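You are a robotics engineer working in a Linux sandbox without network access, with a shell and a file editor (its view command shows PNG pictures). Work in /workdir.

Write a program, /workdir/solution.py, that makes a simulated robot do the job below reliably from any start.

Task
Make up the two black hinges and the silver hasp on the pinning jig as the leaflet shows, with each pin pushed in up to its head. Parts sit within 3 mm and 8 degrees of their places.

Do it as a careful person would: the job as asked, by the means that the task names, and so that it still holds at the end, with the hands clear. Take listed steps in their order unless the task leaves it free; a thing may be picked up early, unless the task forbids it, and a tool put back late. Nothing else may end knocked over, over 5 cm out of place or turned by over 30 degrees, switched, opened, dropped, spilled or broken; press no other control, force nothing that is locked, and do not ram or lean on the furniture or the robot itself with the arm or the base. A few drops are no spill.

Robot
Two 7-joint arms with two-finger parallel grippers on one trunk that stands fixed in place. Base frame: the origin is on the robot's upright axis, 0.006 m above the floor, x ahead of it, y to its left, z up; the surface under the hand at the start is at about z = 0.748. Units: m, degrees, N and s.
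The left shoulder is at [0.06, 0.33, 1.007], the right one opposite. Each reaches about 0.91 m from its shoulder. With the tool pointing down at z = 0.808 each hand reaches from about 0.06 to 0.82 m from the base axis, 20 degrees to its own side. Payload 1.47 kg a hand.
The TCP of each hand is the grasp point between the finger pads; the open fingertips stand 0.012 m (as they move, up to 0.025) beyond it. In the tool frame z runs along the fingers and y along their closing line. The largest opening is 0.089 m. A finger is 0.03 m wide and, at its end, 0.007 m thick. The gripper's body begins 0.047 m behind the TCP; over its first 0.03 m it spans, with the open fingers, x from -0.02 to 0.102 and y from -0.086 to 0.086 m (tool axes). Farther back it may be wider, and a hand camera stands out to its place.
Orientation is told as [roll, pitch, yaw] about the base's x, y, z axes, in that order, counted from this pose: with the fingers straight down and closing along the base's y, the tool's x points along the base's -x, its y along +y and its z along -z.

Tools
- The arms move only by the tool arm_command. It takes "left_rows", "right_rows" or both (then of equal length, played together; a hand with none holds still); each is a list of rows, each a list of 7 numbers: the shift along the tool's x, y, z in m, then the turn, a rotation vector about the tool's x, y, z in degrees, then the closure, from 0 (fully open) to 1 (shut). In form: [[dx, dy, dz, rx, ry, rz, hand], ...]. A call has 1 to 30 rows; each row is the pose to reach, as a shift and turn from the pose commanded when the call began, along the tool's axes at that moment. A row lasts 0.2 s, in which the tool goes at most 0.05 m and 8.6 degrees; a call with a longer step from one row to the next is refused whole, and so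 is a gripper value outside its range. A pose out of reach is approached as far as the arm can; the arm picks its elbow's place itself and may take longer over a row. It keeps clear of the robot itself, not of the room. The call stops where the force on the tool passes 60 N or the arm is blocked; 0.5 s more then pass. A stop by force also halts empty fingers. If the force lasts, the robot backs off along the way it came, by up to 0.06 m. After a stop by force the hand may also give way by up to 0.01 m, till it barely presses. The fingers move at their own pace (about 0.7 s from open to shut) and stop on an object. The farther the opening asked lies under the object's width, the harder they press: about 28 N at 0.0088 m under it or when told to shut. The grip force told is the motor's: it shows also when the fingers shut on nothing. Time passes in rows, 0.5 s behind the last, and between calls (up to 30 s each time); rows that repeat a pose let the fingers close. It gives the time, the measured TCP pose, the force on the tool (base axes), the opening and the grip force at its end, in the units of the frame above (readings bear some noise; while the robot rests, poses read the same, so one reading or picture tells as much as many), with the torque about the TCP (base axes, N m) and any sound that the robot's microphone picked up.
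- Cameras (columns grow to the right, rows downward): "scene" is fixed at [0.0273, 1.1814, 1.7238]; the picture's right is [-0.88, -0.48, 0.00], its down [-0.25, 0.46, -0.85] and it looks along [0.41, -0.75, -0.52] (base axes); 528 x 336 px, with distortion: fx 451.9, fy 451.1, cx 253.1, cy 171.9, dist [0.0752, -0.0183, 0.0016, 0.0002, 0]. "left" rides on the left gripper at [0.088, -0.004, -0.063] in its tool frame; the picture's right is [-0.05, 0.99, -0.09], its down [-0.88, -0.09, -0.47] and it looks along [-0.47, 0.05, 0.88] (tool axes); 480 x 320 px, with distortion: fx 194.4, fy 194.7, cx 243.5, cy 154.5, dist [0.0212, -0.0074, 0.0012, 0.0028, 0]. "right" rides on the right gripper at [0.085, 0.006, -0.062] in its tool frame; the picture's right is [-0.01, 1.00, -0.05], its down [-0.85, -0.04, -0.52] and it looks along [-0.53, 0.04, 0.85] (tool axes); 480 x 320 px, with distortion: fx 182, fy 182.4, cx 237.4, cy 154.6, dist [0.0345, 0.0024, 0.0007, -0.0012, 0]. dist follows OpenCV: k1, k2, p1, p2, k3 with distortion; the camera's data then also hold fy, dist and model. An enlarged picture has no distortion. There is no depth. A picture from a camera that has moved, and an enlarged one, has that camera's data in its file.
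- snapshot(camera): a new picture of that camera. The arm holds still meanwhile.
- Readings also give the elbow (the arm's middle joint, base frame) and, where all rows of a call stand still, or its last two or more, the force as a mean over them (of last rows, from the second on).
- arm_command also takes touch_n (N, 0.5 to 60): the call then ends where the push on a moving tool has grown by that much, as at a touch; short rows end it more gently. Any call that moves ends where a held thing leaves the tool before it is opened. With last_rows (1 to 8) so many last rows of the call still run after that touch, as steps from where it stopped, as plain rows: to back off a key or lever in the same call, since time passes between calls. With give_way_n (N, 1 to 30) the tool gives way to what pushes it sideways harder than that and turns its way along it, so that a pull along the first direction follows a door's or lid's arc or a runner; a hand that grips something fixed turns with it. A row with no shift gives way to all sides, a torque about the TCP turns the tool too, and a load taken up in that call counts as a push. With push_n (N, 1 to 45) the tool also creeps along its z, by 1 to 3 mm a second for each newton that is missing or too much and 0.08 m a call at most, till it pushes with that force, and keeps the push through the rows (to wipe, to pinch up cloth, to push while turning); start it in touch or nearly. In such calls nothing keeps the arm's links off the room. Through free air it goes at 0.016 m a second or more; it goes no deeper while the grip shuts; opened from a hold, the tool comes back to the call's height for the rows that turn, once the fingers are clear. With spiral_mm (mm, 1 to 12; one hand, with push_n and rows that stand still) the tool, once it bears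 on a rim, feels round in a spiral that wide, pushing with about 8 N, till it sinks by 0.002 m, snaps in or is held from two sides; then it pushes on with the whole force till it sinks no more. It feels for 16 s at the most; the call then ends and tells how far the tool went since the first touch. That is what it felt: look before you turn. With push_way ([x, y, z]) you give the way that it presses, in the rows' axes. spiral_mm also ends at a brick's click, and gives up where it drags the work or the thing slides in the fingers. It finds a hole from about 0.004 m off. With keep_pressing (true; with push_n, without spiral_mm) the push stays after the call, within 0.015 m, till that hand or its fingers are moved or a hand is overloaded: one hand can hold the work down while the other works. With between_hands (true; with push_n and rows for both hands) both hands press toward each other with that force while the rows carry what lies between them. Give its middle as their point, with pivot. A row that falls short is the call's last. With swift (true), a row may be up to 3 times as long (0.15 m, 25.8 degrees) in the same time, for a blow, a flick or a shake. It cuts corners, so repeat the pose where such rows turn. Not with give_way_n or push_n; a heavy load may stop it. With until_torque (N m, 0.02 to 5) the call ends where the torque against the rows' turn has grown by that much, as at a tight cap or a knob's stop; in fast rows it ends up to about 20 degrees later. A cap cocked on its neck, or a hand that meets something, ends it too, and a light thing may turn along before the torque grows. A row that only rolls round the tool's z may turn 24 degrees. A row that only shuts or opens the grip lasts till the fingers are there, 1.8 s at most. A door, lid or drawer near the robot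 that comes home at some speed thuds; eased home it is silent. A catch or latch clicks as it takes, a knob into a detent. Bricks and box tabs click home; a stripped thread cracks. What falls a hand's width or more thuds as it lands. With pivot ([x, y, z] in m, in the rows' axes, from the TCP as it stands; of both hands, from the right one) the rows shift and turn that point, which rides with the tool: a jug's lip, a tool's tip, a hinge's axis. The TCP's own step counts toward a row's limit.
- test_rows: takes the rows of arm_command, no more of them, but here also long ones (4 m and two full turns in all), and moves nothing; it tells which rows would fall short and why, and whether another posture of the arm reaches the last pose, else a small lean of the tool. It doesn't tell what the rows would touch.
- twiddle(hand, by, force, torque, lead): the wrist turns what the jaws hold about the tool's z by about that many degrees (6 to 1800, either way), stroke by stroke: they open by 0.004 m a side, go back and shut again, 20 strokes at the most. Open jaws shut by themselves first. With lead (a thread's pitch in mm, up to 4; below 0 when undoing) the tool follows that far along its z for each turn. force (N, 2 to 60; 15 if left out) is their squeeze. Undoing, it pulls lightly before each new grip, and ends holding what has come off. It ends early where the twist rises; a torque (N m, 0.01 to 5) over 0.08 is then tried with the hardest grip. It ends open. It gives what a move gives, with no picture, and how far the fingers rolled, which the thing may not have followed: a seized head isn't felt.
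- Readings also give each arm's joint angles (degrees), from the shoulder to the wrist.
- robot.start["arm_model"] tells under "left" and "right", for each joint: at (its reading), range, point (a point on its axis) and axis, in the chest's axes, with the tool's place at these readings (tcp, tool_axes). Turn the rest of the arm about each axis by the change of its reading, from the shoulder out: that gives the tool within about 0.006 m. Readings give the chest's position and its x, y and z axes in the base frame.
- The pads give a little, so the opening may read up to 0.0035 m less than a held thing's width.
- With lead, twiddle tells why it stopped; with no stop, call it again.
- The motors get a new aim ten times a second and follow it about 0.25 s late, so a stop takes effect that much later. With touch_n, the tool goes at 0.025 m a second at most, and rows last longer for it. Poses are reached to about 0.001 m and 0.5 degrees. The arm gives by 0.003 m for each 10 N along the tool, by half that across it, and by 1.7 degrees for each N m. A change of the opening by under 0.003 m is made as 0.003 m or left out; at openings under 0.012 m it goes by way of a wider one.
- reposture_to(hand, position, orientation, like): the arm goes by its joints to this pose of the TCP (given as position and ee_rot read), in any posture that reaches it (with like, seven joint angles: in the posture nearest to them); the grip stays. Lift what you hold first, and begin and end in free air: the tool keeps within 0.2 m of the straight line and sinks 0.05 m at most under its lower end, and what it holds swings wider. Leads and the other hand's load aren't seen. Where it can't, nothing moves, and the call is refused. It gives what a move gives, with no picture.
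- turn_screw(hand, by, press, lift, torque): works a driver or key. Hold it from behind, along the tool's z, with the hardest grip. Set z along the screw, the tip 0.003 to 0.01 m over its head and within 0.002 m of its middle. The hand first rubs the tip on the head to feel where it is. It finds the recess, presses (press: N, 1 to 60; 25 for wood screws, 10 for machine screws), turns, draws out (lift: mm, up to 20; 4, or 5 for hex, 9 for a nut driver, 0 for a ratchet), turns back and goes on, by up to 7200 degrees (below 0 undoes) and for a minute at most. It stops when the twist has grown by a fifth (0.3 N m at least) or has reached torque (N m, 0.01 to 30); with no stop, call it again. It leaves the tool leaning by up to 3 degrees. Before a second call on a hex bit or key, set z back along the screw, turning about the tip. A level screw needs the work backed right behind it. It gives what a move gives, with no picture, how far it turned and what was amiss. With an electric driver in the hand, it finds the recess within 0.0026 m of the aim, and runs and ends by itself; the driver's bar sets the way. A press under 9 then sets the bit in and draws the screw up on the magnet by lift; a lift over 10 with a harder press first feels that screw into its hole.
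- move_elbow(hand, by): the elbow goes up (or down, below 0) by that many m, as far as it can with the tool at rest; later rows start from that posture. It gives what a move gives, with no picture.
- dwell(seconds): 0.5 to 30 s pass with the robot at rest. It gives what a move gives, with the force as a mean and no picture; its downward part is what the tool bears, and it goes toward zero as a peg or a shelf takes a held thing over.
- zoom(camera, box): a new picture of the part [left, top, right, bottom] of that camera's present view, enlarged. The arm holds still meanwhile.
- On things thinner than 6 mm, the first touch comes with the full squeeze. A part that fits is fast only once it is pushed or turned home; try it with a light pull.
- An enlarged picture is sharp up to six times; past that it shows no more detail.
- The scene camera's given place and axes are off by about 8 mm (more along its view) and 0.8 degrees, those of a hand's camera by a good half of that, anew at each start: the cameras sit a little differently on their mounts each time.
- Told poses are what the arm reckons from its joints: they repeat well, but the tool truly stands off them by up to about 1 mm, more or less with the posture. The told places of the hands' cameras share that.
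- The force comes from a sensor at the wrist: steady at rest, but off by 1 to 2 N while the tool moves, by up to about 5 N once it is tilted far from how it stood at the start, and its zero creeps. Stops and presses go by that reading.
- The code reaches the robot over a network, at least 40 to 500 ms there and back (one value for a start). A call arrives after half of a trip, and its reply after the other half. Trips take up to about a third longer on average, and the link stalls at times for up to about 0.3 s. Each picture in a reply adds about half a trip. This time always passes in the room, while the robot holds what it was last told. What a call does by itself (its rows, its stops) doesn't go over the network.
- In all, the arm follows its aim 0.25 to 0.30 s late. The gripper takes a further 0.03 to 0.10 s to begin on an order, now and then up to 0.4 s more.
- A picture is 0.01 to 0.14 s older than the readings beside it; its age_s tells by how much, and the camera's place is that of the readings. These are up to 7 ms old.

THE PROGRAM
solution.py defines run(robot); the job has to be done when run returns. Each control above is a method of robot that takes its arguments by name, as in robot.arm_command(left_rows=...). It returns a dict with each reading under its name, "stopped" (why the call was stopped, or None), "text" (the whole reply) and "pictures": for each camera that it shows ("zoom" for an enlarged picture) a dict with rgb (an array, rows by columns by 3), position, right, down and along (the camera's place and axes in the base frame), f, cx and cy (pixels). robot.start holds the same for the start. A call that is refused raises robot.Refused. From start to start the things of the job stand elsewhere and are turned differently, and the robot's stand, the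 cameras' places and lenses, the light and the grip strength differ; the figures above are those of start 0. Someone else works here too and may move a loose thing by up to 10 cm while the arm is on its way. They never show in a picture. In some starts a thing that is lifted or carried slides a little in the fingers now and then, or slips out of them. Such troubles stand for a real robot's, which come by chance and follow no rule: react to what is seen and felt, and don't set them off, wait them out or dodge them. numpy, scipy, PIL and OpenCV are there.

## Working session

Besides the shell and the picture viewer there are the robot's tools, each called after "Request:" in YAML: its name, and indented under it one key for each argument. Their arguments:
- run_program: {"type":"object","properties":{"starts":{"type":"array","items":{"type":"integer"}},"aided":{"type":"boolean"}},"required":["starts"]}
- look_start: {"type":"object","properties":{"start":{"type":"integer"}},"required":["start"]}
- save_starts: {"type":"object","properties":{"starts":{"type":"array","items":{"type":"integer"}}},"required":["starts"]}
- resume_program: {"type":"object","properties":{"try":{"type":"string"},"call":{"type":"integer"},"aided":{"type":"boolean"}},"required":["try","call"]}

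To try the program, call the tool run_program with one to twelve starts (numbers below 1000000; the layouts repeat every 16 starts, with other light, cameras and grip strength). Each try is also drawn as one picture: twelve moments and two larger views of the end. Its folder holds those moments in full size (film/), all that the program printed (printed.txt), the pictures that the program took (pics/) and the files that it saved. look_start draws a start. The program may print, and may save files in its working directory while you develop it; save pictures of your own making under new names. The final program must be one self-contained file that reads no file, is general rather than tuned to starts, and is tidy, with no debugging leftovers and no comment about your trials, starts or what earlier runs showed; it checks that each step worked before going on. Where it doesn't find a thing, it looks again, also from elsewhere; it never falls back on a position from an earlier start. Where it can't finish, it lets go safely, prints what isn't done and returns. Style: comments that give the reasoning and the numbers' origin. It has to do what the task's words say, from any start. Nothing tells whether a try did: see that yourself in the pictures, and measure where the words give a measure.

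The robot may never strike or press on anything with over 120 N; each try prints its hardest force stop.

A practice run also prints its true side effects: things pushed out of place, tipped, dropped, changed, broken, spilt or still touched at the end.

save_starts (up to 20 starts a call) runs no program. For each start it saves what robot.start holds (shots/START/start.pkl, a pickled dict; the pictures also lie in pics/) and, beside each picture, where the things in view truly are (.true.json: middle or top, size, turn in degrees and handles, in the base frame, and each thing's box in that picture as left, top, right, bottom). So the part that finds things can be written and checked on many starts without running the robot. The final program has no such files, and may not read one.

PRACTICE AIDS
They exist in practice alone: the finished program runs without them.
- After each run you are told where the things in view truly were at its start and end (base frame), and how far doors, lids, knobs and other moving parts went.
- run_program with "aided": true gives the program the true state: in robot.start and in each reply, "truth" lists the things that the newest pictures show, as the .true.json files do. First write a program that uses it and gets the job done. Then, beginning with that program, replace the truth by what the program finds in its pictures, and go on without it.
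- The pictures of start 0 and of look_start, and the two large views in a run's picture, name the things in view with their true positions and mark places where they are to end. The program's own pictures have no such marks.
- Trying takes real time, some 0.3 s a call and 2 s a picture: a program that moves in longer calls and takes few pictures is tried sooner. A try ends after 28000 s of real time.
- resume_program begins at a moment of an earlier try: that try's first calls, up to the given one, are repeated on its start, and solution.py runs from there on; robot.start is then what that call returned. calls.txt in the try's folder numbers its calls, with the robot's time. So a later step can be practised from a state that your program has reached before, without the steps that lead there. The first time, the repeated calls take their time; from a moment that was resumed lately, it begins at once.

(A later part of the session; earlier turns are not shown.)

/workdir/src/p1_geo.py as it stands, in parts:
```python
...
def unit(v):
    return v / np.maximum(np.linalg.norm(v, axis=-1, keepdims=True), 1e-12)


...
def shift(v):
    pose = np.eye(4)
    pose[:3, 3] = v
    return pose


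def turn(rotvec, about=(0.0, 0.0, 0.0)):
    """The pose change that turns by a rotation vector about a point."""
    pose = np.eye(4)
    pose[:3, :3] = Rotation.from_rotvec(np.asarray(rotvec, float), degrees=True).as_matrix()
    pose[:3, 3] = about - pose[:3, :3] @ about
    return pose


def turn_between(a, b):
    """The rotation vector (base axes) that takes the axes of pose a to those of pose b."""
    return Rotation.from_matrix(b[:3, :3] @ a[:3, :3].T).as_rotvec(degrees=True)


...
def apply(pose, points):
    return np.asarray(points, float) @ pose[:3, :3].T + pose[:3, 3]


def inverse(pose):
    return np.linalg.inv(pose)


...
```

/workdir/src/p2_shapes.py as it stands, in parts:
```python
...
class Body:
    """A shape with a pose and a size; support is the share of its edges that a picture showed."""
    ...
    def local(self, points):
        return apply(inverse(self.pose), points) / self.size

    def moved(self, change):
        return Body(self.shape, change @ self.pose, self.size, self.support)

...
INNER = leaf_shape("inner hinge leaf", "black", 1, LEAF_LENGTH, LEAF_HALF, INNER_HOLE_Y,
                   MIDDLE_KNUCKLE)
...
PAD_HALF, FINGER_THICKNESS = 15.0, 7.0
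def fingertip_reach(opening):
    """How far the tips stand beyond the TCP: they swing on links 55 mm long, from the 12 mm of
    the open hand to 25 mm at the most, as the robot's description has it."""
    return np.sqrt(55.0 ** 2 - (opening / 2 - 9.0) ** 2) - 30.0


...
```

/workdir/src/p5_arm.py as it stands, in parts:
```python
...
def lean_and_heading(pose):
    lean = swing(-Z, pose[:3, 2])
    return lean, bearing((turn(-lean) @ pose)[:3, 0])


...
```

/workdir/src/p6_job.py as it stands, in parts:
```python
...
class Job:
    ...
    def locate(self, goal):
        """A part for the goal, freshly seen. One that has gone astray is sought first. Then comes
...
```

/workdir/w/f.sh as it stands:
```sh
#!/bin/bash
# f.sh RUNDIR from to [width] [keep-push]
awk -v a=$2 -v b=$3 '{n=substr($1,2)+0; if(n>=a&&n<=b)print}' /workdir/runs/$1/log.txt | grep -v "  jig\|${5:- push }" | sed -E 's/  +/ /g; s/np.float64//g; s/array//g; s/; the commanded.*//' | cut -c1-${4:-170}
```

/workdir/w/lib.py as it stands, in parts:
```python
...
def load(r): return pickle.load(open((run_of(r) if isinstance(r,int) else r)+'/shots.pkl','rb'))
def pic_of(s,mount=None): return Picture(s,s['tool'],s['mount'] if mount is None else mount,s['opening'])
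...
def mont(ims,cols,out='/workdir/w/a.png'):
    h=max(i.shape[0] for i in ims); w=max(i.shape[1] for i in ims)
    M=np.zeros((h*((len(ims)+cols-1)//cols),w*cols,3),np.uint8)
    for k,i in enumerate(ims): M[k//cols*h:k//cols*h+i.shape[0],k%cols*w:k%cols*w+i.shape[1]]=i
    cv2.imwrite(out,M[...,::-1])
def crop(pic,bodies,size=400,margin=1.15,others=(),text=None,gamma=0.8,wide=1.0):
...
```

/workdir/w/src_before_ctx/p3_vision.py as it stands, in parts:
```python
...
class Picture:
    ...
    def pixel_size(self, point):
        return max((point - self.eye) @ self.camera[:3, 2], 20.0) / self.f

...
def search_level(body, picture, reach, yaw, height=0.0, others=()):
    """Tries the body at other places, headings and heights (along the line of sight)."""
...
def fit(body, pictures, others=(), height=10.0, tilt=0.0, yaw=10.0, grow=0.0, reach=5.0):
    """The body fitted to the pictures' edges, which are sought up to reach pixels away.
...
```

```bash
cd /workdir && cat w/v.py | head -30; python w/v.py /workdir/runs/040_start74 c163-211 4 0.75 raw; awk '{n=substr($1,2)+0; if(n>=196&&n<=268)print}' runs/040_start74/log.txt | grep "jig\| at " | sed -E 's/  +/ /g' | cut -c1-170
```

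```text
from lib import *
import re
# v.py run regex|indices cols scale
r=sys.argv[1]; r=r if '/' in r else sorted(glob.glob(f'/workdir/runs/*_start{r}'))[-1]
S=load(r); SH={s.name:s for s in [*NAMES.values(),JIG]}; ims=[]
_p=list(JIG.pieces); SH['jig%d'%len(_p)]=JIG
exec(re.search(r'STEPS = .*?\n\n',open('/workdir/src/p6_job.py').read(),re.S)[0])
for sh,pl in STEPS:
    _p=_p+[Shifted(q,pl,sh.colour=='black') for q in sh.pieces[:1 if sh is PIN else 9]]; SH['jig%d'%len(_p)]=Shape('jig','wood',_p)
if sys.argv[2]=='list': print(' '.join(f"{i}:{s['tag']}@{s['call']}" for i,s in enumerate(S))); sys.exit()
k=float(sys.argv[4])
m=re.fullmatch(r'c(\d+)-(\d+)',sys.argv[2])
for i,s in enumerate(S):
    if (int(m[1])<=s['call']<=int(m[2])) if m else (re.fullmatch(sys.argv[2],s['tag']) or re.fullmatch(sys.argv[2],str(i))):
        p=pic_of(s); im=cv2.resize((255*(p.rgb/255)**0.75).astype(np.uint8),None,fx=k,fy=k,interpolation=cv2.INTER_CUBIC); txt=f"{i} {s['tag']} c{s['call']} {s['hand'][0]}"
        for j,(name,pose,size,sup,oth,cam) in enumerate({f[0]:f for f in s['fits']}.values()):
            if name not in SH or len(sys.argv)>5: continue
            p.camera=cam; b=Body(SH[name],pose,size); _,px,nr=visible_edges(b,p,[Body(SH[o[0]],o[1],o[2]) for o in oth if o[0] in SH]); txt+=' %.2f'%sup
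            if not len(px): continue
            ps=p.pixel_size(b.middle); mm,w=nearest_edges(p,b.shape.colour,px,nr,max(1.5,.5/ps))
            for q,g in zip(px,(np.abs(mm)<max(.9,.25/ps))&(w>0.3)): cv2.circle(im,tuple(np.round(((q+.5)*k-.5)*16).astype(int)),10,[(0,255,255),(255,255,0),(255,0,255)][j%3] if g else (255,0,0),-1,cv2.LINE_AA,4)
        cv2.putText(im,txt,(4,14),0,0.45,(255,255,0)); ims.append(im)
mont(ims,int(sys.argv[3]),os.environ.get('OUT','/workdir/w/a.png'))
[205 304s] at left [716.1 208.8 926.2] [ 38. 28.3 -29.9 99.1 9.9 32.4 13.4] [ 217.1 239.9 1242.8]
[206 304s] jig [-0.58 0.34 0.32] [-0.31 -0.13 -0.12] sup 0.91
[211 308s] jig [-0.59 0.05 0.5 ] [-0.3 -0.11 -0.13] sup 0.94
[230 343s] at left [440.4 160.7 902.4] [ 45.8 -18.6 -24.5 154.8 -13.8 20. 2.8] [ 42.1 380.1 1300.3]
[237 356s] at right [ 377.4 75. 1010. ] [ 25.6 -8.4 25.4 125.8 5.7 40. -4.6] [ 54.1 -308. 1304. ]
[239 357s] at right [ 433.6 31.5 1010.5] [ 22.7 -6.8 19.8 124.3 8.6 40.7 -15.1] [ 66. -308.2 1304.1]
[244 366s] at left [435. 162.7 928.5] [ 24.6 -24.8 2.4 163.2 23.1 6.9 -25.4] [ -10. 359. 1295.]
[258 384s] at left [712.8 207.7 927.5] [ 0. 22.6 12. 107.2 -42.9 21. 52.8] [ 220. 319.1 1258. ]
[259 384s] jig [-0.3 0.13 0.53] [-0.17 -0.1 -0.09] sup 0.51
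[263 387s] jig [ 4.43 -0.25 0.72] [ 0.03 0.22 -0.79] sup 0.54
[265 388s] jig [-0.42 0.14 0.61] [-0.08 0.32 -0.72] sup 0.53
[267 389s] jig [-0.35 0.13 0.79] [ 0. 0.16 -0.68] sup 0.41
```

View /workdir/w/a.png

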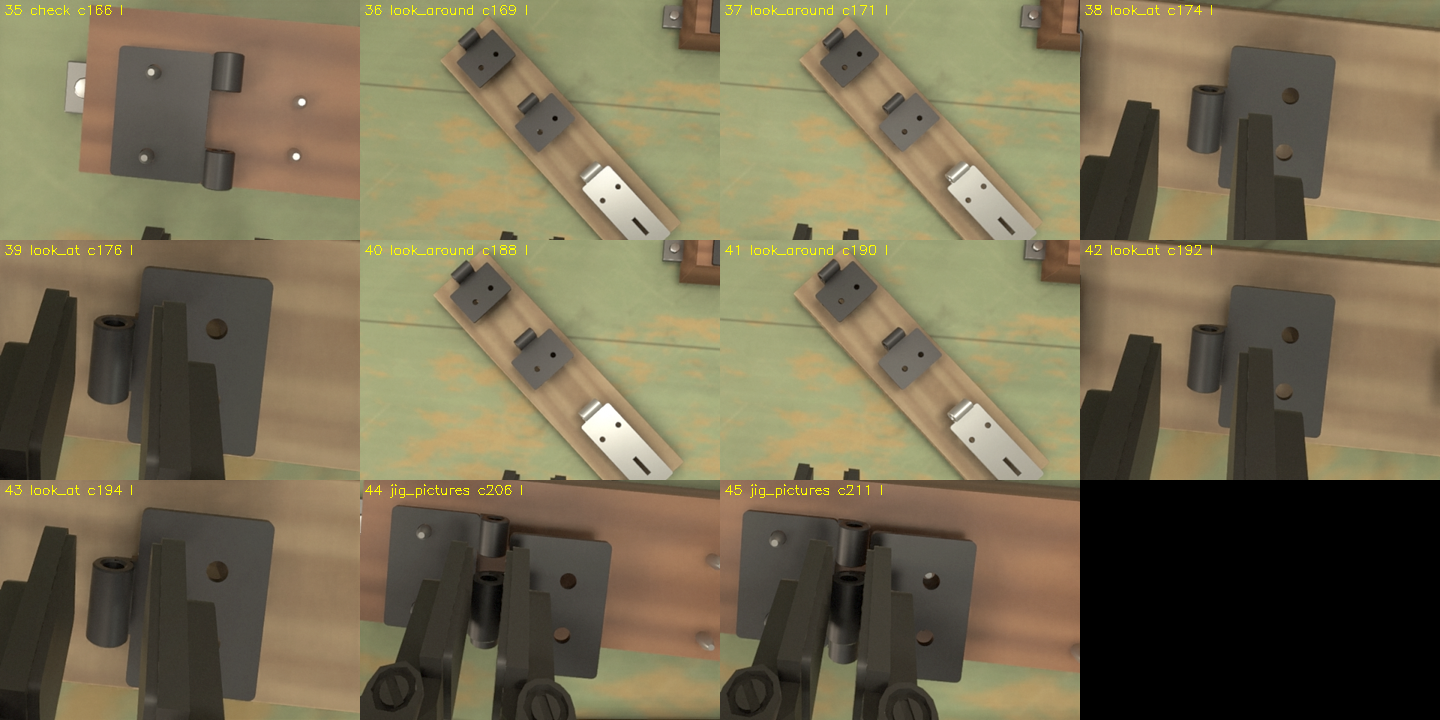

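```bash
cd /workdir && python w/v.py /workdir/runs/040_start74 list | tr ' ' '\n' | sed -n 44,75p | tr '\n' ' '; python w/v.py /workdir/runs/040_start74 '44|45|50|53' 2 1.3
```

```text
43:look_at@194 44:jig_pictures@206 45:jig_pictures@211 46:look_around@238 47:look_around@240 48:look_at@245 49:look_at@247 50:jig_pictures@259 51:jig_pictures@263 52:jig_pictures@265 53:jig_pictures@267 54:look_around@288 55:look_around@290 56:look_at@293 57:look_at@295 58:look_around@310 59:look_around@312 60:look_at@317 61:look_at@319 62:jig_pictures@330 63:jig_pictures@332 64:look_around@359 65:look_around@361 66:look_at@366 67:look_at@368 68:jig_pictures@380 69:jig_pictures@383 70:look_around@393 71:look_around@395 72:look_at@398 73:look_at@400 74:jig_pictures@411 
```

View /workdir/w/a.png

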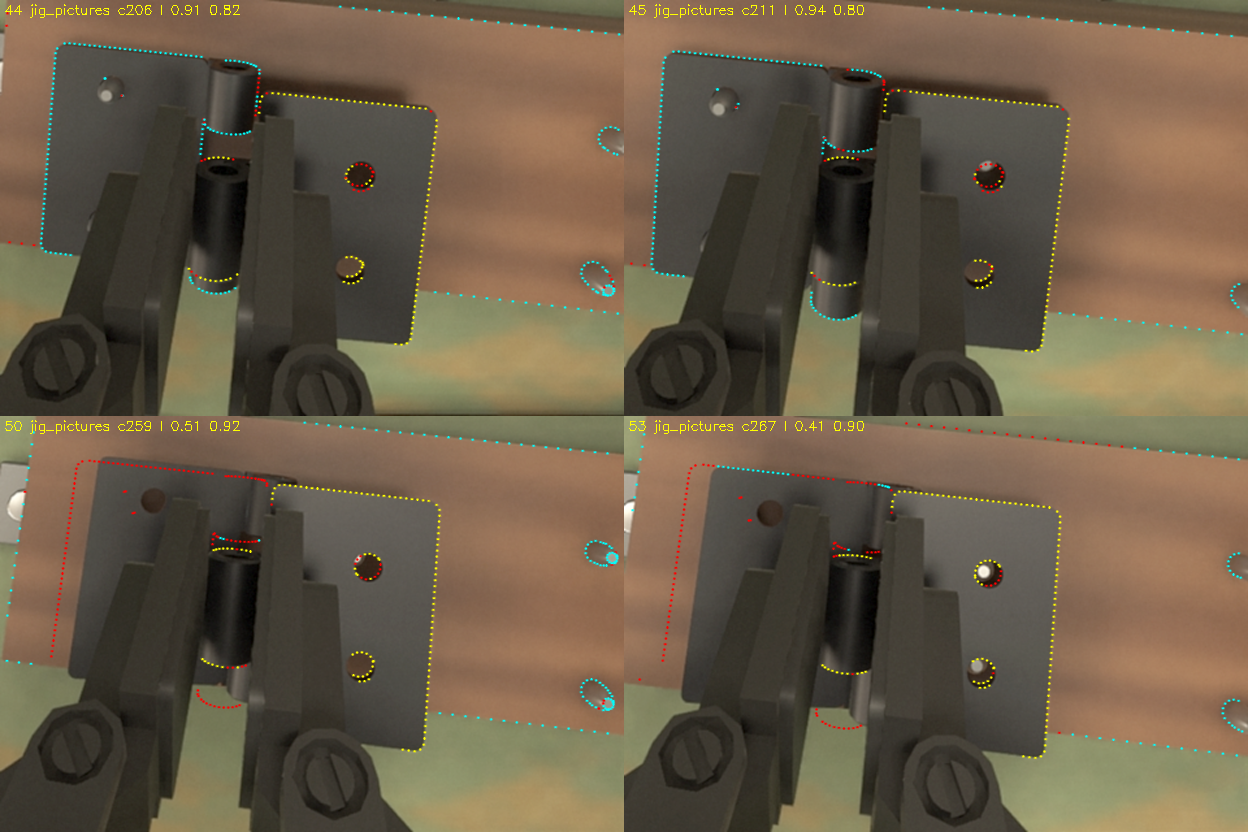

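```bash
cd /workdir && cat src/p3_vision.py; cat w/lib.py
```

```text
# ---------------------------------------------------------------------------------------------
# Measuring with pictures: a body's edges are projected, and its pose is changed until they lie
# on the edges that the picture shows.
# ---------------------------------------------------------------------------------------------

DIRECTIONS = 24   # edge normals are sorted into steps of 15 degrees


class Picture:
    """An enlarged (and so undistorted) picture of a hand's camera."""

    def __init__(self, data, tool, mount, opening):
        self.rgb = data["rgb"].astype(np.float32)
        self.f, self.centre = float(data["f"]), np.array([data["cx"], data["cy"]], float)
        self.limit = np.array(self.rgb.shape[1::-1]) - 1
        self.fingers, self.cache = Body(finger_shape(opening), tool), {}
        self.locate(tool, mount)
        clear = np.ones(self.rgb.shape[:2], np.uint8)
        for piece in self.fingers.shape.pieces:
            corners = self.project(self.fingers.at(piece.hull))
            cv2.fillConvexPoly(clear, cv2.convexHull(corners.astype(np.int32)), 0)
        clear[[0, -1]] = clear[:, [0, -1]] = 0
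        self.clearance = cv2.distanceTransform(clear, cv2.DIST_L2, 3)   # to fingers and border

    def locate(self, tool, mount):
        self.tool, self.camera, self.fingers.pose = tool, tool @ mount, tool

    @property
    def eye(self):
        return self.camera[:3, 3]

    def project(self, points):
        seen = (points - self.eye) @ self.camera[:3, :3]
        return self.f * seen[..., :2] / np.maximum(seen[..., 2:], 1.0) + self.centre

    def pixel_size(self, point):
        return max((point - self.eye) @ self.camera[:3, 2], 20.0) / self.f

    def holds(self, pixels, margin=3):
        return ((pixels >= margin) & (pixels <= self.limit - margin)).all(-1)

    def meets(self, corners):
        pixels = self.project(corners)
        return (pixels.max(0) > 0).all() and (pixels.min(0) < self.limit).all()

    def covered(self, pixels, corners, margin):
        """Which pixels lie in the picture of the convex solid with these corners."""
        hull = cv2.convexHull(self.project(corners).astype(np.float32))[:, 0].astype(float)
        sides = unit(np.roll(hull, -1, axis=0) - hull)
        outward = np.vstack([np.c_[sides[:, 1], -sides[:, 0]], np.eye(2), -np.eye(2)])
        return (pixels @ outward.T < (hull @ outward.T).max(0) + margin).all(-1)

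    def contrast(self, colour):
        """The channels in which things of this colour stand out, in units of their grain.

        Brass is hardly brighter than wood and carries streaks of light, but nothing else is so
        poor in blue. For all else, brightness and both colour differences are used.
        """
        key = colour == "brass"
        if key not in self.cache:
            r, g, b = cv2.split(cv2.GaussianBlur(self.rgb, (0, 0), 0.9 if key else 0.7))
            if key:
                channels = (600 * (0.3 * r + 0.7 * g - b) / (r + g + b + 60))[..., None]
            else:
                channels = np.dstack([(r + g + b) / 3, r - g, (r + g) / 2 - b])
                channels *= 100 / max(np.median(channels[..., 0]), 30.0)
            grain = np.median(np.linalg.norm(np.diff(channels, axis=1), axis=2))
            self.cache[key] = np.ascontiguousarray(channels / max(grain, 1.0), np.float32)
        return self.cache[key]

    def edge_maps(self, colour, blur):
        """For each direction of the normal, how much each pixel looks like such an edge."""
        key = (colour == "brass", round(blur, 1))
        if key not in self.cache:
            self.cache[key] = edge_maps(self.contrast(colour), key[1])
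        return self.cache[key]


def edge_maps(channels, blur):
    smooth = cv2.GaussianBlur(channels, (0, 0), blur).reshape(channels.shape)
    gy, gx = np.gradient(smooth * np.float32(np.hypot(blur, 1.0)), axis=(0, 1))
    xx, xy, yy = (gx * gx).sum(2), (gx * gy).sum(2), (gy * gy).sum(2)
    energy = xx + yy + 1e-6
    strength = energy / (energy + 16.0)   # an edge of four times the grain counts half
    maps = []
    for angle in np.arange(DIRECTIONS) * 2 * np.pi / DIRECTIONS:
        c, s = float(np.cos(angle)), float(np.sin(angle))
        agreement = np.maximum(2 * (c * c * xx + 2 * c * s * xy + s * s * yy) / energy - 1, 0)
        if channels.shape[2] == 1:   # brass: the one channel must fall on the way out
            agreement *= c * gx[..., 0] + s * gy[..., 0] < 0
        maps.append(strength * agreement ** 2)
    return np.array(maps, np.float32)


def direction_index(normals):
    angles = np.arctan2(normals[..., 1], normals[..., 0])
    return np.round(angles * DIRECTIONS / (2 * np.pi)).astype(int) % DIRECTIONS


def visible_edges(body, picture, others=()):
    """The body's edge points that nothing hides: (points, pixels, outward normals there)."""
    if body.shape.name == "fingers":   # each picture has its own opening
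        body = Body(picture.fingers.shape, body.pose)
    pixel = picture.pixel_size(body.middle)
    eye, dark = body.local(picture.eye), body.shape.colour == "black"
    pieces = [piece for piece in body.shape.pieces if picture.meets(body.at(piece.hull))]
    found = [piece.edges(eye, 3 * pixel / body.size, dark) for piece in pieces] or [NO_EDGES]
    owner = np.concatenate([np.full(len(p), i) for i, (p, _) in enumerate(found)])
    points, tangents = (np.vstack(part) for part in zip(*found))
    pixels = picture.project(body.at(points))
    run = picture.project(body.at(points + 0.1 * tangents)) - pixels
    keep, margin = picture.holds(pixels), 2.0 + 0.5 / pixel
    if body.shape.name != "fingers":
        keep[keep] = picture.clearance[tuple(pixels[keep, ::-1].astype(int).T)] > margin
    for i, piece in enumerate(pieces):
        if piece.hides:
            keep &= (owner == i) | ~picture.covered(pixels, body.at(piece.hull), 0.5)
    for other in others:
        if picture.meets(other.corners):
            for piece in other.shape.pieces:
                keep &= ~picture.covered(pixels, other.at(piece.hull), margin)
    return body.at(points[keep]), pixels[keep], unit(np.c_[-run[keep, 1], run[keep, 0]])


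def nearest_edges(picture, colour, pixels, normals, reach):
    """For each pixel, the way along its normal to the likeliest edge, and that edge's weight."""
    channels = picture.contrast(colour)
    way = np.arange(-reach - 1.0, reach + 1.01, 0.25)
    lines = []
    for aside in (-1.5, 0.0, 1.5):
        start = pixels + aside * np.c_[normals[:, 1], -normals[:, 0]]
        grid = (start[:, None] + way[None, :, None] * normals[:, None]).astype(np.float32)
        values = cv2.remap(channels, grid, None, cv2.INTER_CUBIC, borderMode=cv2.BORDER_REPLICATE)
        lines.append(values.reshape(len(pixels), len(way), -1))
    profile = sum(lines) / 3
    fall, way = profile[:, :-4] - profile[:, 4:], way[3:-3]
    slope = np.maximum(fall[..., 0], 0) if colour == "brass" else np.linalg.norm(fall, axis=2)
    before, here, after = slope[:, :-2], slope[:, 1:-1], slope[:, 2:]
    crosswise = np.linalg.norm(lines[2] - lines[0], axis=2)[:, 3:-3] / 3
    strength = ((here >= after) & (here > before) & (here > 1.5 * crosswise)) * here ** 2
    strength /= here ** 2 + max(9.0, 0.04 * np.median(here.max(1)) ** 2)
    best = (np.arange(len(pixels)), (strength * np.exp(-0.5 * (way / reach) ** 2)).argmax(1))
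    bend = np.minimum(before[best] - 2 * here[best] + after[best], -1e-6)
    between = np.clip(0.125 * (before[best] - after[best]) / bend, -0.125, 0.125)
    return way[best[1]] + between, strength[best]


def best_of(body, picture, changes, step, others=()):
    """The body under that one of the pose changes with which its edges match the picture best."""
    points, _, normals = visible_edges(body, picture, others)
    if len(points) < 10:
        return body
    every = max(1, len(points) // 150)
    points, normals = points[::every], normals[::every]
    blur = float(np.clip(0.5 * step / picture.pixel_size(body.middle), 0.6, 3.0))
    maps = picture.edge_maps(body.shape.colour, blur)
    changes = np.asarray(changes)
    tried = points @ changes[:, :3, :3].transpose(0, 2, 1) + changes[:, None, :3, 3]
    pixels = np.clip(np.round(picture.project(tried)).astype(int), 0, picture.limit)
    scores = maps[direction_index(normals), pixels[..., 1], pixels[..., 0]].mean(1)
    return body.moved(changes[scores.argmax()])


def combined(turns, *shifts):
    """All pose changes that are made up of one of the turns and one shift out of each list."""
    sums = np.zeros((1, 3))
    for options in shifts:
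        sums = (sums[:, None] + np.asarray(options)[None]).reshape(-1, 3)
    changes = np.repeat(np.asarray(turns)[:, None], len(sums), axis=1)
    changes[..., :3, 3] += sums
    return changes.reshape(-1, 4, 4)


def search_level(body, picture, reach, yaw, height=0.0, others=()):
    """Tries the body at other places, headings and heights (along the line of sight)."""
    step = max(1.0, picture.pixel_size(body.middle))
    sight = body.middle - picture.eye
    lever = np.linalg.norm(body.corners - body.middle, axis=1).max()
    turns = [turn(a * Z, body.middle) for a in spread(yaw, np.degrees(1.3 * step / lever))]
    changes = combined(turns, np.outer(spread(reach, step), X), np.outer(spread(reach, step), Y),
                       np.outer(spread(height, step * norm(sight) / lever), sight / sight[2]))
    return best_of(body, picture, changes, step, others)


def edge_equations(body, picture, others, reach):
    """Each edge point's miss (pixels) and weight, and how the miss changes with the body's shift
    (mm), its turn about its middle (degrees), its growth (a fraction) and its glare (pixels):
    a bright face spreads over all its edges, into its holes as well as outwards."""
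    points, pixels, normals = visible_edges(body, picture, others)
    if not len(points):
        return np.zeros(0), np.zeros(0), np.zeros((0, 8))
    miss, weight = nearest_edges(picture, body.shape.colour, pixels, normals, reach)
    axes = picture.camera[:3, :3]
    depth = (points - picture.eye) @ axes[:, 2]
    pull = np.c_[picture.f * normals, -((pixels - picture.centre) * normals).sum(1)]
    pull = pull @ axes.T / depth[:, None]
    lever = points - body.middle
    return miss, weight, np.c_[pull, np.radians(np.cross(lever, pull)), (lever * pull).sum(1),
                               np.ones(len(miss))]


def fit(body, pictures, others=(), height=10.0, tilt=0.0, yaw=10.0, grow=0.0, reach=5.0):
    """The body fitted to the pictures' edges, which are sought up to reach pixels away.

    height (mm), tilt, yaw (degrees) and grow (a fraction) tell how unsure the given body is in
    these respects; 0 keeps them as they are.
    """
    doubt = np.maximum([10.0, 10.0, height, tilt, tilt, yaw, grow, 0.3], 1e-6)
    total, support = np.zeros(8), 0.0
    least = max(1.5, 0.5 / min(picture.pixel_size(body.middle) for picture in pictures))
    for now in np.r_[np.geomspace(max(reach, 1.5 * least), least, 7), least]:
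        found = [edge_equations(body, picture, others, now) for picture in pictures]
        miss, weight, slopes = (np.concatenate(part) for part in zip(*found))
        if len(miss) < 20:
            return Body(body.shape, body.pose, body.size, 0.0)
        miss = miss - total[7]
        near = np.maximum(0.9, 0.25 * np.linalg.norm(slopes[:, :3], axis=1))   # pixels, or 0.25 mm
        support = float(np.mean((np.abs(miss) < near) & (weight > 0.3)))
        step = np.zeros(8)
        for _ in range(3):   # misses beyond a third of the reach count less and less
            trust = weight / (1 + ((miss - slopes @ step) / (now / 3)) ** 2) ** 2
            step = np.linalg.solve(slopes.T @ (slopes * trust[:, None]) + np.diag(doubt ** -2),
                                   slopes.T @ (miss * trust) - total / doubt ** 2)
        total += step
        middle = body.middle
        body = Body(body.shape, turn(step[3:6]) @ body.pose, body.size * (1 + step[6]))
        body = body.moved(shift(middle + step[:3] - body.middle))
    body.support = support
    return body


def refit(body, pictures, others=()):
    """The body fitted to the pictures. One picture tells height and tilt only to about a
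    millimetre and three degrees, so they are changed only where that fits clearly better."""
    kept = fit(body, pictures, others, height=0.2)
    free = fit(fit(body, pictures, others, tilt=8.0, reach=12.0), pictures, others, tilt=8.0)
    return free if free.support > kept.support + 0.1 else kept


def true_mount(pictures, mount):
    """Where the camera really sits on the hand, from pictures of the fingers; None if they don't
    show it. The told place is off by about 4 mm, and by more along the view: three times that
    is searched across the view and five times along it."""
    for picture in pictures:
        picture.locate(np.eye(4), mount)
    fingers, (right, down, along) = pictures[0].fingers, mount[:3, :3].T
    for across, deep, step in ((12.0, 20.0, 1.0), (1.5, 4.0, 0.4)):
        changes = combined([np.eye(4)], np.outer(spread(across, step), right),
                           np.outer(spread(across, step), down),
                           np.outer(spread(deep, 2 * step), along))
        fingers = best_of(fingers, pictures[0], changes, step)
    fingers = fit(fit(fingers, pictures, yaw=0.0, reach=8.0), pictures, tilt=0.05, yaw=0.05)
    return inverse(fingers.pose) @ mount if fingers.support > 0.6 else None


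import os,pickle,glob,sys,time
os.environ['OMP_NUM_THREADS']='1'; os.environ['OPENBLAS_NUM_THREADS']='1'
for _f in ('p1_geo','p2_shapes','p3_vision','p4_find','p5_arm'):
    if os.path.exists(f'/workdir/src/{_f}.py'): exec(compile(open(f'/workdir/src/{_f}.py').read(),f'/workdir/src/{_f}.py','exec'))
cv2.setNumThreads(1)
np.set_printoptions(suppress=True,linewidth=200,precision=2)
SIZES=[1.098,1.0745,1.029,0.941,0.862,1.046,0.903,1.033,0.996,1.101,0.998,1.051,0.862,0.983,0.948,1.014]
TABLES=[748,823,827,678,733,733,723,743,823,737,844,840,649,721,705,704]
NAMES={'outer hinge leaf':OUTER,'inner hinge leaf':INNER,'outer hasp leaf':HASP,'slotted hasp strap':STRAP,'trunk staple':STAPLE,'long hinge pin':PIN}
def run_of(n): return sorted(glob.glob(f'/workdir/runs/00[678]_start{n}'))[-1]
def load(r): return pickle.load(open((run_of(r) if isinstance(r,int) else r)+'/shots.pkl','rb'))
def pic_of(s,mount=None): return Picture(s,s['tool'],s['mount'] if mount is None else mount,s['opening'])
def true_body(t,size):
    sh=NAMES[t['name']]; b=Body(sh,turn(t['yaw']*Z),size)
    return b.moved(shift(1000*np.array(t['centre'])-b.middle))
def draw(pic,bodies,scale=2,others=(),text=None,gamma=0.7):
    im=cv2.resize((255*(pic.rgb/255)**gamma).astype(np.uint8),None,fx=scale,fy=scale,interpolation=cv2.INTER_CUBIC)
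    for k,b in enumerate(bodies):
        _,px,_=visible_edges(b,pic,others)
        for p in px: cv2.circle(im,tuple(np.round(((p+0.5)*scale-0.5)*16).astype(int)),12,[(255,0,0),(0,255,255),(255,255,0),(255,0,255)][k%4],-1,cv2.LINE_AA,4)
    if text: cv2.putText(im,text,(4,16),0,0.5,(255,255,0))
    return im
def mont(ims,cols,out='/workdir/w/a.png'):
    h=max(i.shape[0] for i in ims); w=max(i.shape[1] for i in ims)
    M=np.zeros((h*((len(ims)+cols-1)//cols),w*cols,3),np.uint8)
    for k,i in enumerate(ims): M[k//cols*h:k//cols*h+i.shape[0],k%cols*w:k%cols*w+i.shape[1]]=i
    cv2.imwrite(out,M[...,::-1])
def crop(pic,bodies,size=400,margin=1.15,others=(),text=None,gamma=0.8,wide=1.0):
    px=pic.project(bodies[0].corners); c=(px.min(0)+px.max(0))/2; k=size/(np.ptp(px,axis=0)/[wide,1]).max()/margin
    A=np.array([[k,0,size*wide/2-c[0]*k],[0,k,size/2-c[1]*k]])
    im=cv2.warpAffine((255*(pic.rgb/255)**gamma).astype(np.uint8),A,(int(size*wide),size),flags=cv2.INTER_CUBIC)
    for j,b in enumerate(bodies):
        _,px,nr=visible_edges(b,pic,others)
        if not len(px): continue
        m,w=nearest_edges(pic,b.shape.colour,px,nr,1.5)
        for p,g in zip(px,(np.abs(m)<0.9)&(w>0.3)): cv2.circle(im,tuple(np.round((A@[*p,1])*16).astype(int)),14,[(0,255,255),(255,255,0),(255,0,255)][j%3] if g else (255,0,0),-1,cv2.LINE_AA,4)
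    if text: cv2.putText(im,text,(4,16),0,0.5,(255,255,0))
    return im
import re
exec(re.search(r'STEPS = .*?\n\n',open('/workdir/src/p6_job.py').read(),re.S)[0])
SH={s.name:s for s in NAMES.values()}
def composite(k): return Shape('jig','wood',JIG.pieces+[Shifted(q,pl,sh.colour=='black') for sh,pl in STEPS[:k] for q in sh.pieces[:1 if sh is PIN else 9]])
```

```bash
cd /workdir && grep -n "def refit" -A22 src/p4_find.py src/p3_vision.py | cut -d- -f3- | head -50; grep -n "def unrolled" -A10 src/p*.py | cut -d- -f3- | head -14
```

```text
src/p3_vision.py:232:def refit(body, pictures, others=()):
    """The body fitted to the pictures. One picture tells height and tilt only to about a
    millimetre and three degrees, so they are changed only where that fits clearly better."""
    kept = fit(body, pictures, others, height=0.2)
    free = fit(fit(body, pictures, others, tilt=8.0, reach=12.0), pictures, others, tilt=8.0)
    return free if free.support > kept.support + 0.1 else kept


def true_mount(pictures, mount):
    """Where the camera really sits on the hand, from pictures of the fingers; None if they don't
    show it. The told place is off by about 4 mm, and by more along the view: three times that
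    is searched across the view and five times along it."""
    for picture in pictures:
        picture.locate(np.eye(4), mount)
    fingers, (right, down, along) = pictures[0].fingers, mount[:3, :3].T
    for across, deep, step in ((12.0, 20.0, 1.0), (1.5, 4.0, 0.4)):
        changes = combined([np.eye(4)], np.outer(spread(across, step), right),
                           np.outer(spread(across, step), down),
                           np.outer(spread(deep, 2 * step), along))
        fingers = best_of(fingers, pictures[0], changes, step)
    fingers = fit(fit(fingers, pictures, yaw=0.0, reach=8.0), pictures, tilt=0.05, yaw=0.05)
    return inverse(fingers.pose) @ mount if fingers.support > 0.6 else None

src/p2_shapes.py:253:def unrolled(body):
    """A pin's roll means nothing; it is told with its x axis level."""
    if body.shape is not PIN:
        return body
    pose = body.pose.copy()
    pose[:3, 0] = unit(np.cross(pose[:3, 1], Z))
    pose[:3, 2] = np.cross(pose[:3, 0], pose[:3, 1])
    return Body(PIN, pose, body.size, body.support)


# The jig's origin lies on its top, under the middle hinge. Its near side is flush with the
```

```bash
cd /workdir/w && cat > t74.py <<'E'
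from lib import *
S=load('/workdir/runs/040_start74')
def desc(b,ref): return 'd %s turn %s sup %.2f'%((ref.local(b.middle)-ref.shape.middle).round(2),(turn_between(ref.pose,b.pose)@ref.pose[:3,:3]).round(1),b.support)
s=S[43]; f=[f for f in s['fits'] if f[0]=='inner hinge leaf']
for q in f: print('hover',Body(INNER,q[1],q[2]).middle,q[3])
for i in (44,45):
    s=S[i]; p=pic_of(s)
    F=[f for f in s['fits'] if f[0]=='inner hinge leaf']
    cam=F[0][5]; tool=cam@inverse(s['mount']); p.locate(tool,s['mount'])
    ref=Body(INNER,F[0][1],F[0][2])
    for f in F[:3]: print(i,desc(Body(INNER,f[1],f[2],f[3]),ref))
    sight=unit(ref.middle-p.eye)
    res=[]
    for a in (-12,-6,0,6,12):
      for r in (-6,0,6):
        for d in (-3,0,3):
            b=ref.moved(shift(d*sight)@turn(a*ref.pose[:3,0],ref.middle)@turn(r*ref.pose[:3,1],ref.middle))
            b=search_level(b,p,3,0)
            b=fit(fit(b,[p],tilt=8.0,reach=6),[p],tilt=8.0); res.append(b)
    res.sort(key=lambda b:-b.support)
    for b in res[:40:5]: print('   ',desc(b,ref))
E
python t74.py
```

```text
hover [574.18 387.76 874.6 ] 0.9764705882352941
hover [574.18 387.76 874.59] 0.9764705882352941
hover [574.16 387.81 874.48] 0.9817073170731707
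hover [574.16 387.81 874.47] 0.9821428571428571
44 d [-0.  0.  0.] turn [0. 0. 0.] sup 0.64
44 d [ 0.59 -1.34 -2.3 ] turn [ 1.9 -0.5  0.5] sup 0.81
44 d [ 0.6  -1.35 -2.3 ] turn [ 1.9 -0.4  0.5] sup 0.82
    d [ 0.55 -1.32 -2.22] turn [ 2.  -0.5  0.5] sup 0.84
    d [ 0.58 -1.34 -2.28] turn [ 2.  -0.5  0.5] sup 0.83
    d [ 0.6  -1.35 -2.31] turn [ 1.9 -0.4  0.5] sup 0.82
    d [ 0.6  -1.35 -2.3 ] turn [ 1.9 -0.4  0.5] sup 0.82
    d [ 0.58 -1.34 -2.28] turn [ 2.  -0.5  0.5] sup 0.81
    d [ 0.41 -1.21 -1.87] turn [ 2.4 -0.8  0.6] sup 0.81
    d [ 0.38 -1.19 -1.8 ] turn [ 2.5 -0.8  0.7] sup 0.80
    d [ 0.94 -0.63  0.61] turn [2.9 5.8 1. ] sup 0.65
45 d [0. 0. 0.] turn [0. 0. 0.] sup 0.79
45 d [ 0. -0.  0.] turn [-0.  0. -0.] sup 0.80
45 d [-0.    0.01  0.04] turn [ 0.   0.1 -0. ] sup 0.80
    d [-0.01  0.01  0.05] turn [ 0.   0.1 -0. ] sup 0.80
    d [ 0.01 -0.01 -0.01] turn [-0.1  0.1 -0. ] sup 0.80
    d [ 0.   -0.01 -0.01] turn [-0.  0. -0.] sup 0.80
    d [-0.    0.01  0.03] turn [-0.   0.1 -0. ] sup 0.79
    d [ 0. -0. -0.] turn [-0.  0. -0.] sup 0.79
    d [ 0.01 -0.   -0.  ] turn [-0.   0.1 -0. ] sup 0.79
    d [0.58 0.48 0.89] turn [-6.2  4.3 -2.1] sup 0.64
    d [0.58 0.49 0.9 ] turn [-6.3  4.3 -2.1] sup 0.63
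```

```bash
cd /workdir/w && cat > t74b.py <<'E'
from lib import *
S=load('/workdir/runs/040_start74')
ims=[]
for i,k in ((43,-1),(44,0),(44,2),(50,0)):
    s=S[i]; p=pic_of(s)
    F=[f for f in s['fits'] if f[0]=='inner hinge leaf']
    cam=F[0][5]; tool=cam@inverse(s['mount']); p.locate(tool,s['mount'])
    b=Body(INNER,F[k][1],F[k][2])
    print(i,k,'in tool',apply(inverse(tool),b.pose[:3,3]),lean_and_heading(tool),p.pixel_size(b.middle),s['opening'], 'tip in leaf', b.local(apply(tool,[-PAD_HALF,0,fingertip_reach(11.5)])))
    ims.append(crop(p,[b],size=560,margin=1.1,text=f'{i} {k} {F[k][3]:.2f}'))
mont(ims,2)
E
python t74b.py
```

```text
43 -1 in tool [-21.34  -0.29  39.49] (array([-15.03, -20.36,   0.  ]), np.float64(-36.22244429825178)) 0.20077834148971035 16.8 tip in leaf [ 0.38 -0.51 15.84]
44 0 in tool [-14.32  -0.71  28.22] (array([  3.11, -24.72,   0.  ]), np.float64(6.623212422238821)) 0.25774419351181665 11.5 tip in leaf [ 0.72 -2.    2.72]
44 2 in tool [-16.54  -0.07  29.89] (array([  3.11, -24.72,   0.  ]), np.float64(6.623212422238821)) 0.2625236093374514 11.5 tip in leaf [ 0.11 -0.52  5.18]
50 0 in tool [-15.47   0.17  27.78] (array([  4.41, -35.34,   0.  ]), np.float64(6.6626005057557105)) 0.2673712790872552 11.5 tip in leaf [-0.15 -1.28  2.61]
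```

View /workdir/w/a.png

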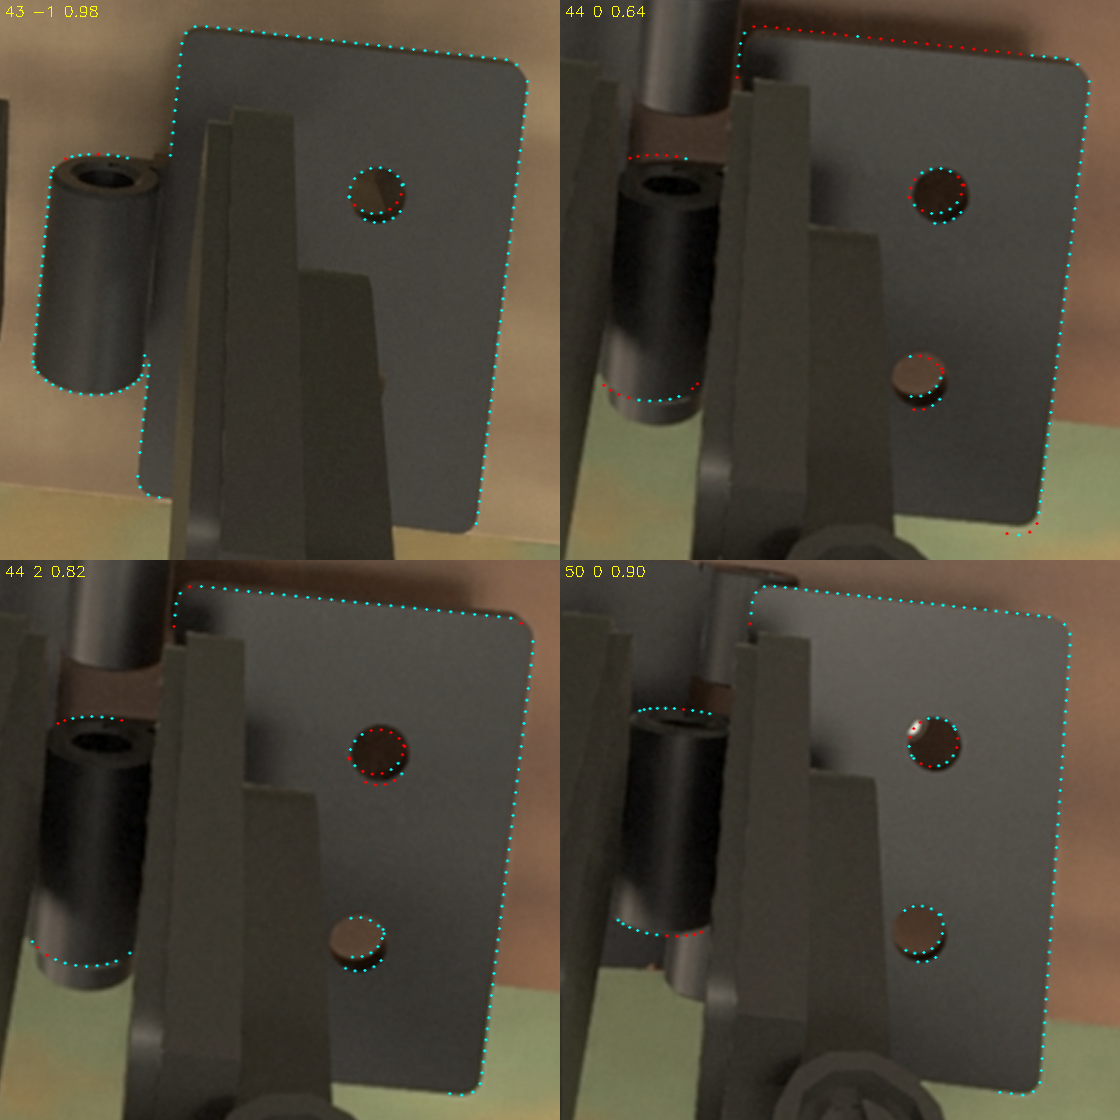

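```bash
cd /workdir; w/f.sh 040_start73 66 125 170 | grep -v "  part\| at left\| at right"; grep -n "class Body" -A75 src/p2_shapes.py | cut -d- -f2- | sed -n 1,72p
```

```text
[67 126s] grip miss [-0.25 0.24 -0.46] [0.2 1. 1.7]
[68 127s] gripped 19.599999999999998 19.706106011837115 [0.2 0.8 1.6] 24.9
[73 136s] held staple [ 830.3 -128.6 798.6] yaw -79.4 tilt 0.4 sup 0.88 slid [0.11 0.13 0.12] [-0. -0. 0.04] 19.599999999999998
[78 141s] held staple [ 831.8 -130.6 791.1] yaw -79.3 tilt 0.3 sup 0.88 slid [-0.01 0.01 0.08] [ 0. -0. 0.02] 19.599999999999998
[80 146s] felt 0.40631078734770654 [-0.5 1.2 1.4] 5.3
[80 146s] seat [0.06 0.06 0.37] [-0.5 1.2 1.4]
[84 150s] placed staple [ 832.3 -130.9 785.4] yaw -79.2 tilt 0.5 sup 0.84 [0.31 0.34 2.29] [-0.27 -0.43 0.16]
[84 150s] TROUBLE the staple doesn't sit in its place
[84 150s] STEP 0 staple None
[88 155s] placed staple [ 831.9 -130.4 783.1] yaw -79.4 tilt 0.0 sup 0.84 [-0.22 -0.01 0.16] [ 0. -0. 0.]
[88 155s] STEP 1 outer hinge leaf None
[93 161s] found outer hinge leaf [ 702.7 -384.3 766.2] yaw -102.0 tilt 0.0 sup 0.93 outer hasp leaf [ 722.4 -292.4 765.3] yaw -102.1 tilt 0.0 sup 0.91
[93 161s] part outer hinge leaf [ 702.7 -384.3 766.2] yaw -102.0 tilt 0.0 sup 0.93
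[93 161s] STAGE 21.795305893893055 right (([ -5.21, -24.45, 0. ]), (-12.029541340788379)) [492. 212. 743.97] -75.00000000000003
[96 169s] look outer hinge leaf [ 702.4 -384.3 769.3] yaw -102.0 tilt 0.0 sup 0.95
[98 172s] look outer hinge leaf [ 702.2 -384.7 768.4] yaw -102.1 tilt 0.0 sup 0.92
[103 179s] grip miss [0.17 0.2 0.16] [-0.4 1.1 1.2]
[104 180s] gripped 12.4 12.480533807704505 [-0.7 1.3 1. ] 25.0
[111 196s] put down [1.15 0.07 0.79] [-0.8 0.8 -0.1]
[113 200s] carry 22.358638813713693 left (([ 6.37, -24.18, 0. ]), (14.97142802786698))
[118 208s] look outer hinge leaf [492.1 211.7 743.4] yaw -75.6 tilt 0.1 sup 0.89
[120 210s] look outer hinge leaf [492.8 211.7 743.6] yaw -75.5 tilt 0.1 sup 0.91
[125 217s] grip miss [-0.08 -0.61 0.35] [-0.4 0.4 2.2]
172:class Body:
    """A shape with a pose and a size; support is the share of its edges that a picture showed."""

    def __init__(self, shape, pose, size=1.0, support=0.0):
        self.shape, self.pose, self.size, self.support = shape, pose, size, support

    def at(self, points):
        return apply(self.pose, self.size * np.asarray(points, float))

    def local(self, points):
        return apply(inverse(self.pose), points) / self.size

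    def moved(self, change):
        return Body(self.shape, change @ self.pose, self.size, self.support)

    def covers(self, point, margin):
        """Whether the point lies within the margin of the body, as seen from above."""
        half = np.ptp(self.shape.hull, axis=0) / 2 + margin / self.size
        return bool((np.abs(self.local(point) - self.shape.middle) < half)[:2].all())

    def overlaps(self, other):
        return self.covers(other.middle, 8.0) or other.covers(self.middle, 8.0)

    def is_under(self, other):
        """Whether the body would meet the other as it rises. Lying on it doesn't count."""
        starts = other.local(self.at(self.shape.filling) + 4.5 * Z)
        rises = (other.shape.boxes[:, :, None] - starts) / (other.pose[2, :3] + 1e-9)
        enter, leave = rises.min(1).max(2), rises.max(1).min(2)
        return bool((np.maximum(enter, 0) < leave).any())

    @property
    def middle(self):
        return self.at(self.shape.middle)

    @property
    def tilt(self):
        return norm(swing(Z, self.pose[:3, 2]))

    @property
    def corners(self):
        return self.at(self.shape.hull)


# Every part's axes are those of the jig once the part is in its place: x along the jig towards
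# the pocket, y the way the pins go in, z up. A leaf's origin lies under the middle of its
# hinge axis, the staple's under its middle, a pin's on its axis where the head begins.
ALONG_Y = turn([-90, 0, 0])
UPRIGHT = turn([90, 0, 0])


def leaf_shape(name, colour, side, length, half_width, hole_y, knuckles, slots=()):
    x0, x1 = sorted([6.3 * side, length * side])
    holes = [ring(HOLE_X * side, y, 2.9) for y in (-hole_y, hole_y)] + list(slots)
    pieces = [Plate(rounded_box(x0, x1, -half_width, half_width, 2.0), 0.0, SHEET, holes)]
    for y0, y1 in knuckles:
        profile = [(y0, KNUCKLE - 0.5), (y0 + 0.5, KNUCKLE), (y1 - 0.5, KNUCKLE),
                   (y1, KNUCKLE - 0.5)]
        pieces.append(Turned(profile, shift([0, 0, KNUCKLE]) @ ALONG_Y))
        pieces.append(Block([2.0 * side, 8.0 * side], [y0 + 0.5, y1 - 0.5], [0.0, SHEET]))
    return Shape(name, colour, pieces)


END_KNUCKLES, MIDDLE_KNUCKLE = [(-LEAF_HALF, -11.2), (11.2, LEAF_HALF)], [(-10.3, 10.3)]
OUTER = leaf_shape("outer hinge leaf", "black", -1, LEAF_LENGTH, LEAF_HALF, OUTER_HOLE_Y,
                   END_KNUCKLES)
HASP = leaf_shape("outer hasp leaf", "silver", -1, LEAF_LENGTH, LEAF_HALF, OUTER_HOLE_Y,
                  END_KNUCKLES)
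INNER = leaf_shape("inner hinge leaf", "black", 1, LEAF_LENGTH, LEAF_HALF, INNER_HOLE_Y,
                   MIDDLE_KNUCKLE)
STRAP = leaf_shape("hasp strap", "silver", 1, 94.0, 17.0, INNER_HOLE_Y, MIDDLE_KNUCKLE,
                   [rounded_box(SLOT_X - 10.2, SLOT_X + 10.2, -2.4, 2.4, 0.0)])
STAPLE = Shape("staple", "silver", [
```

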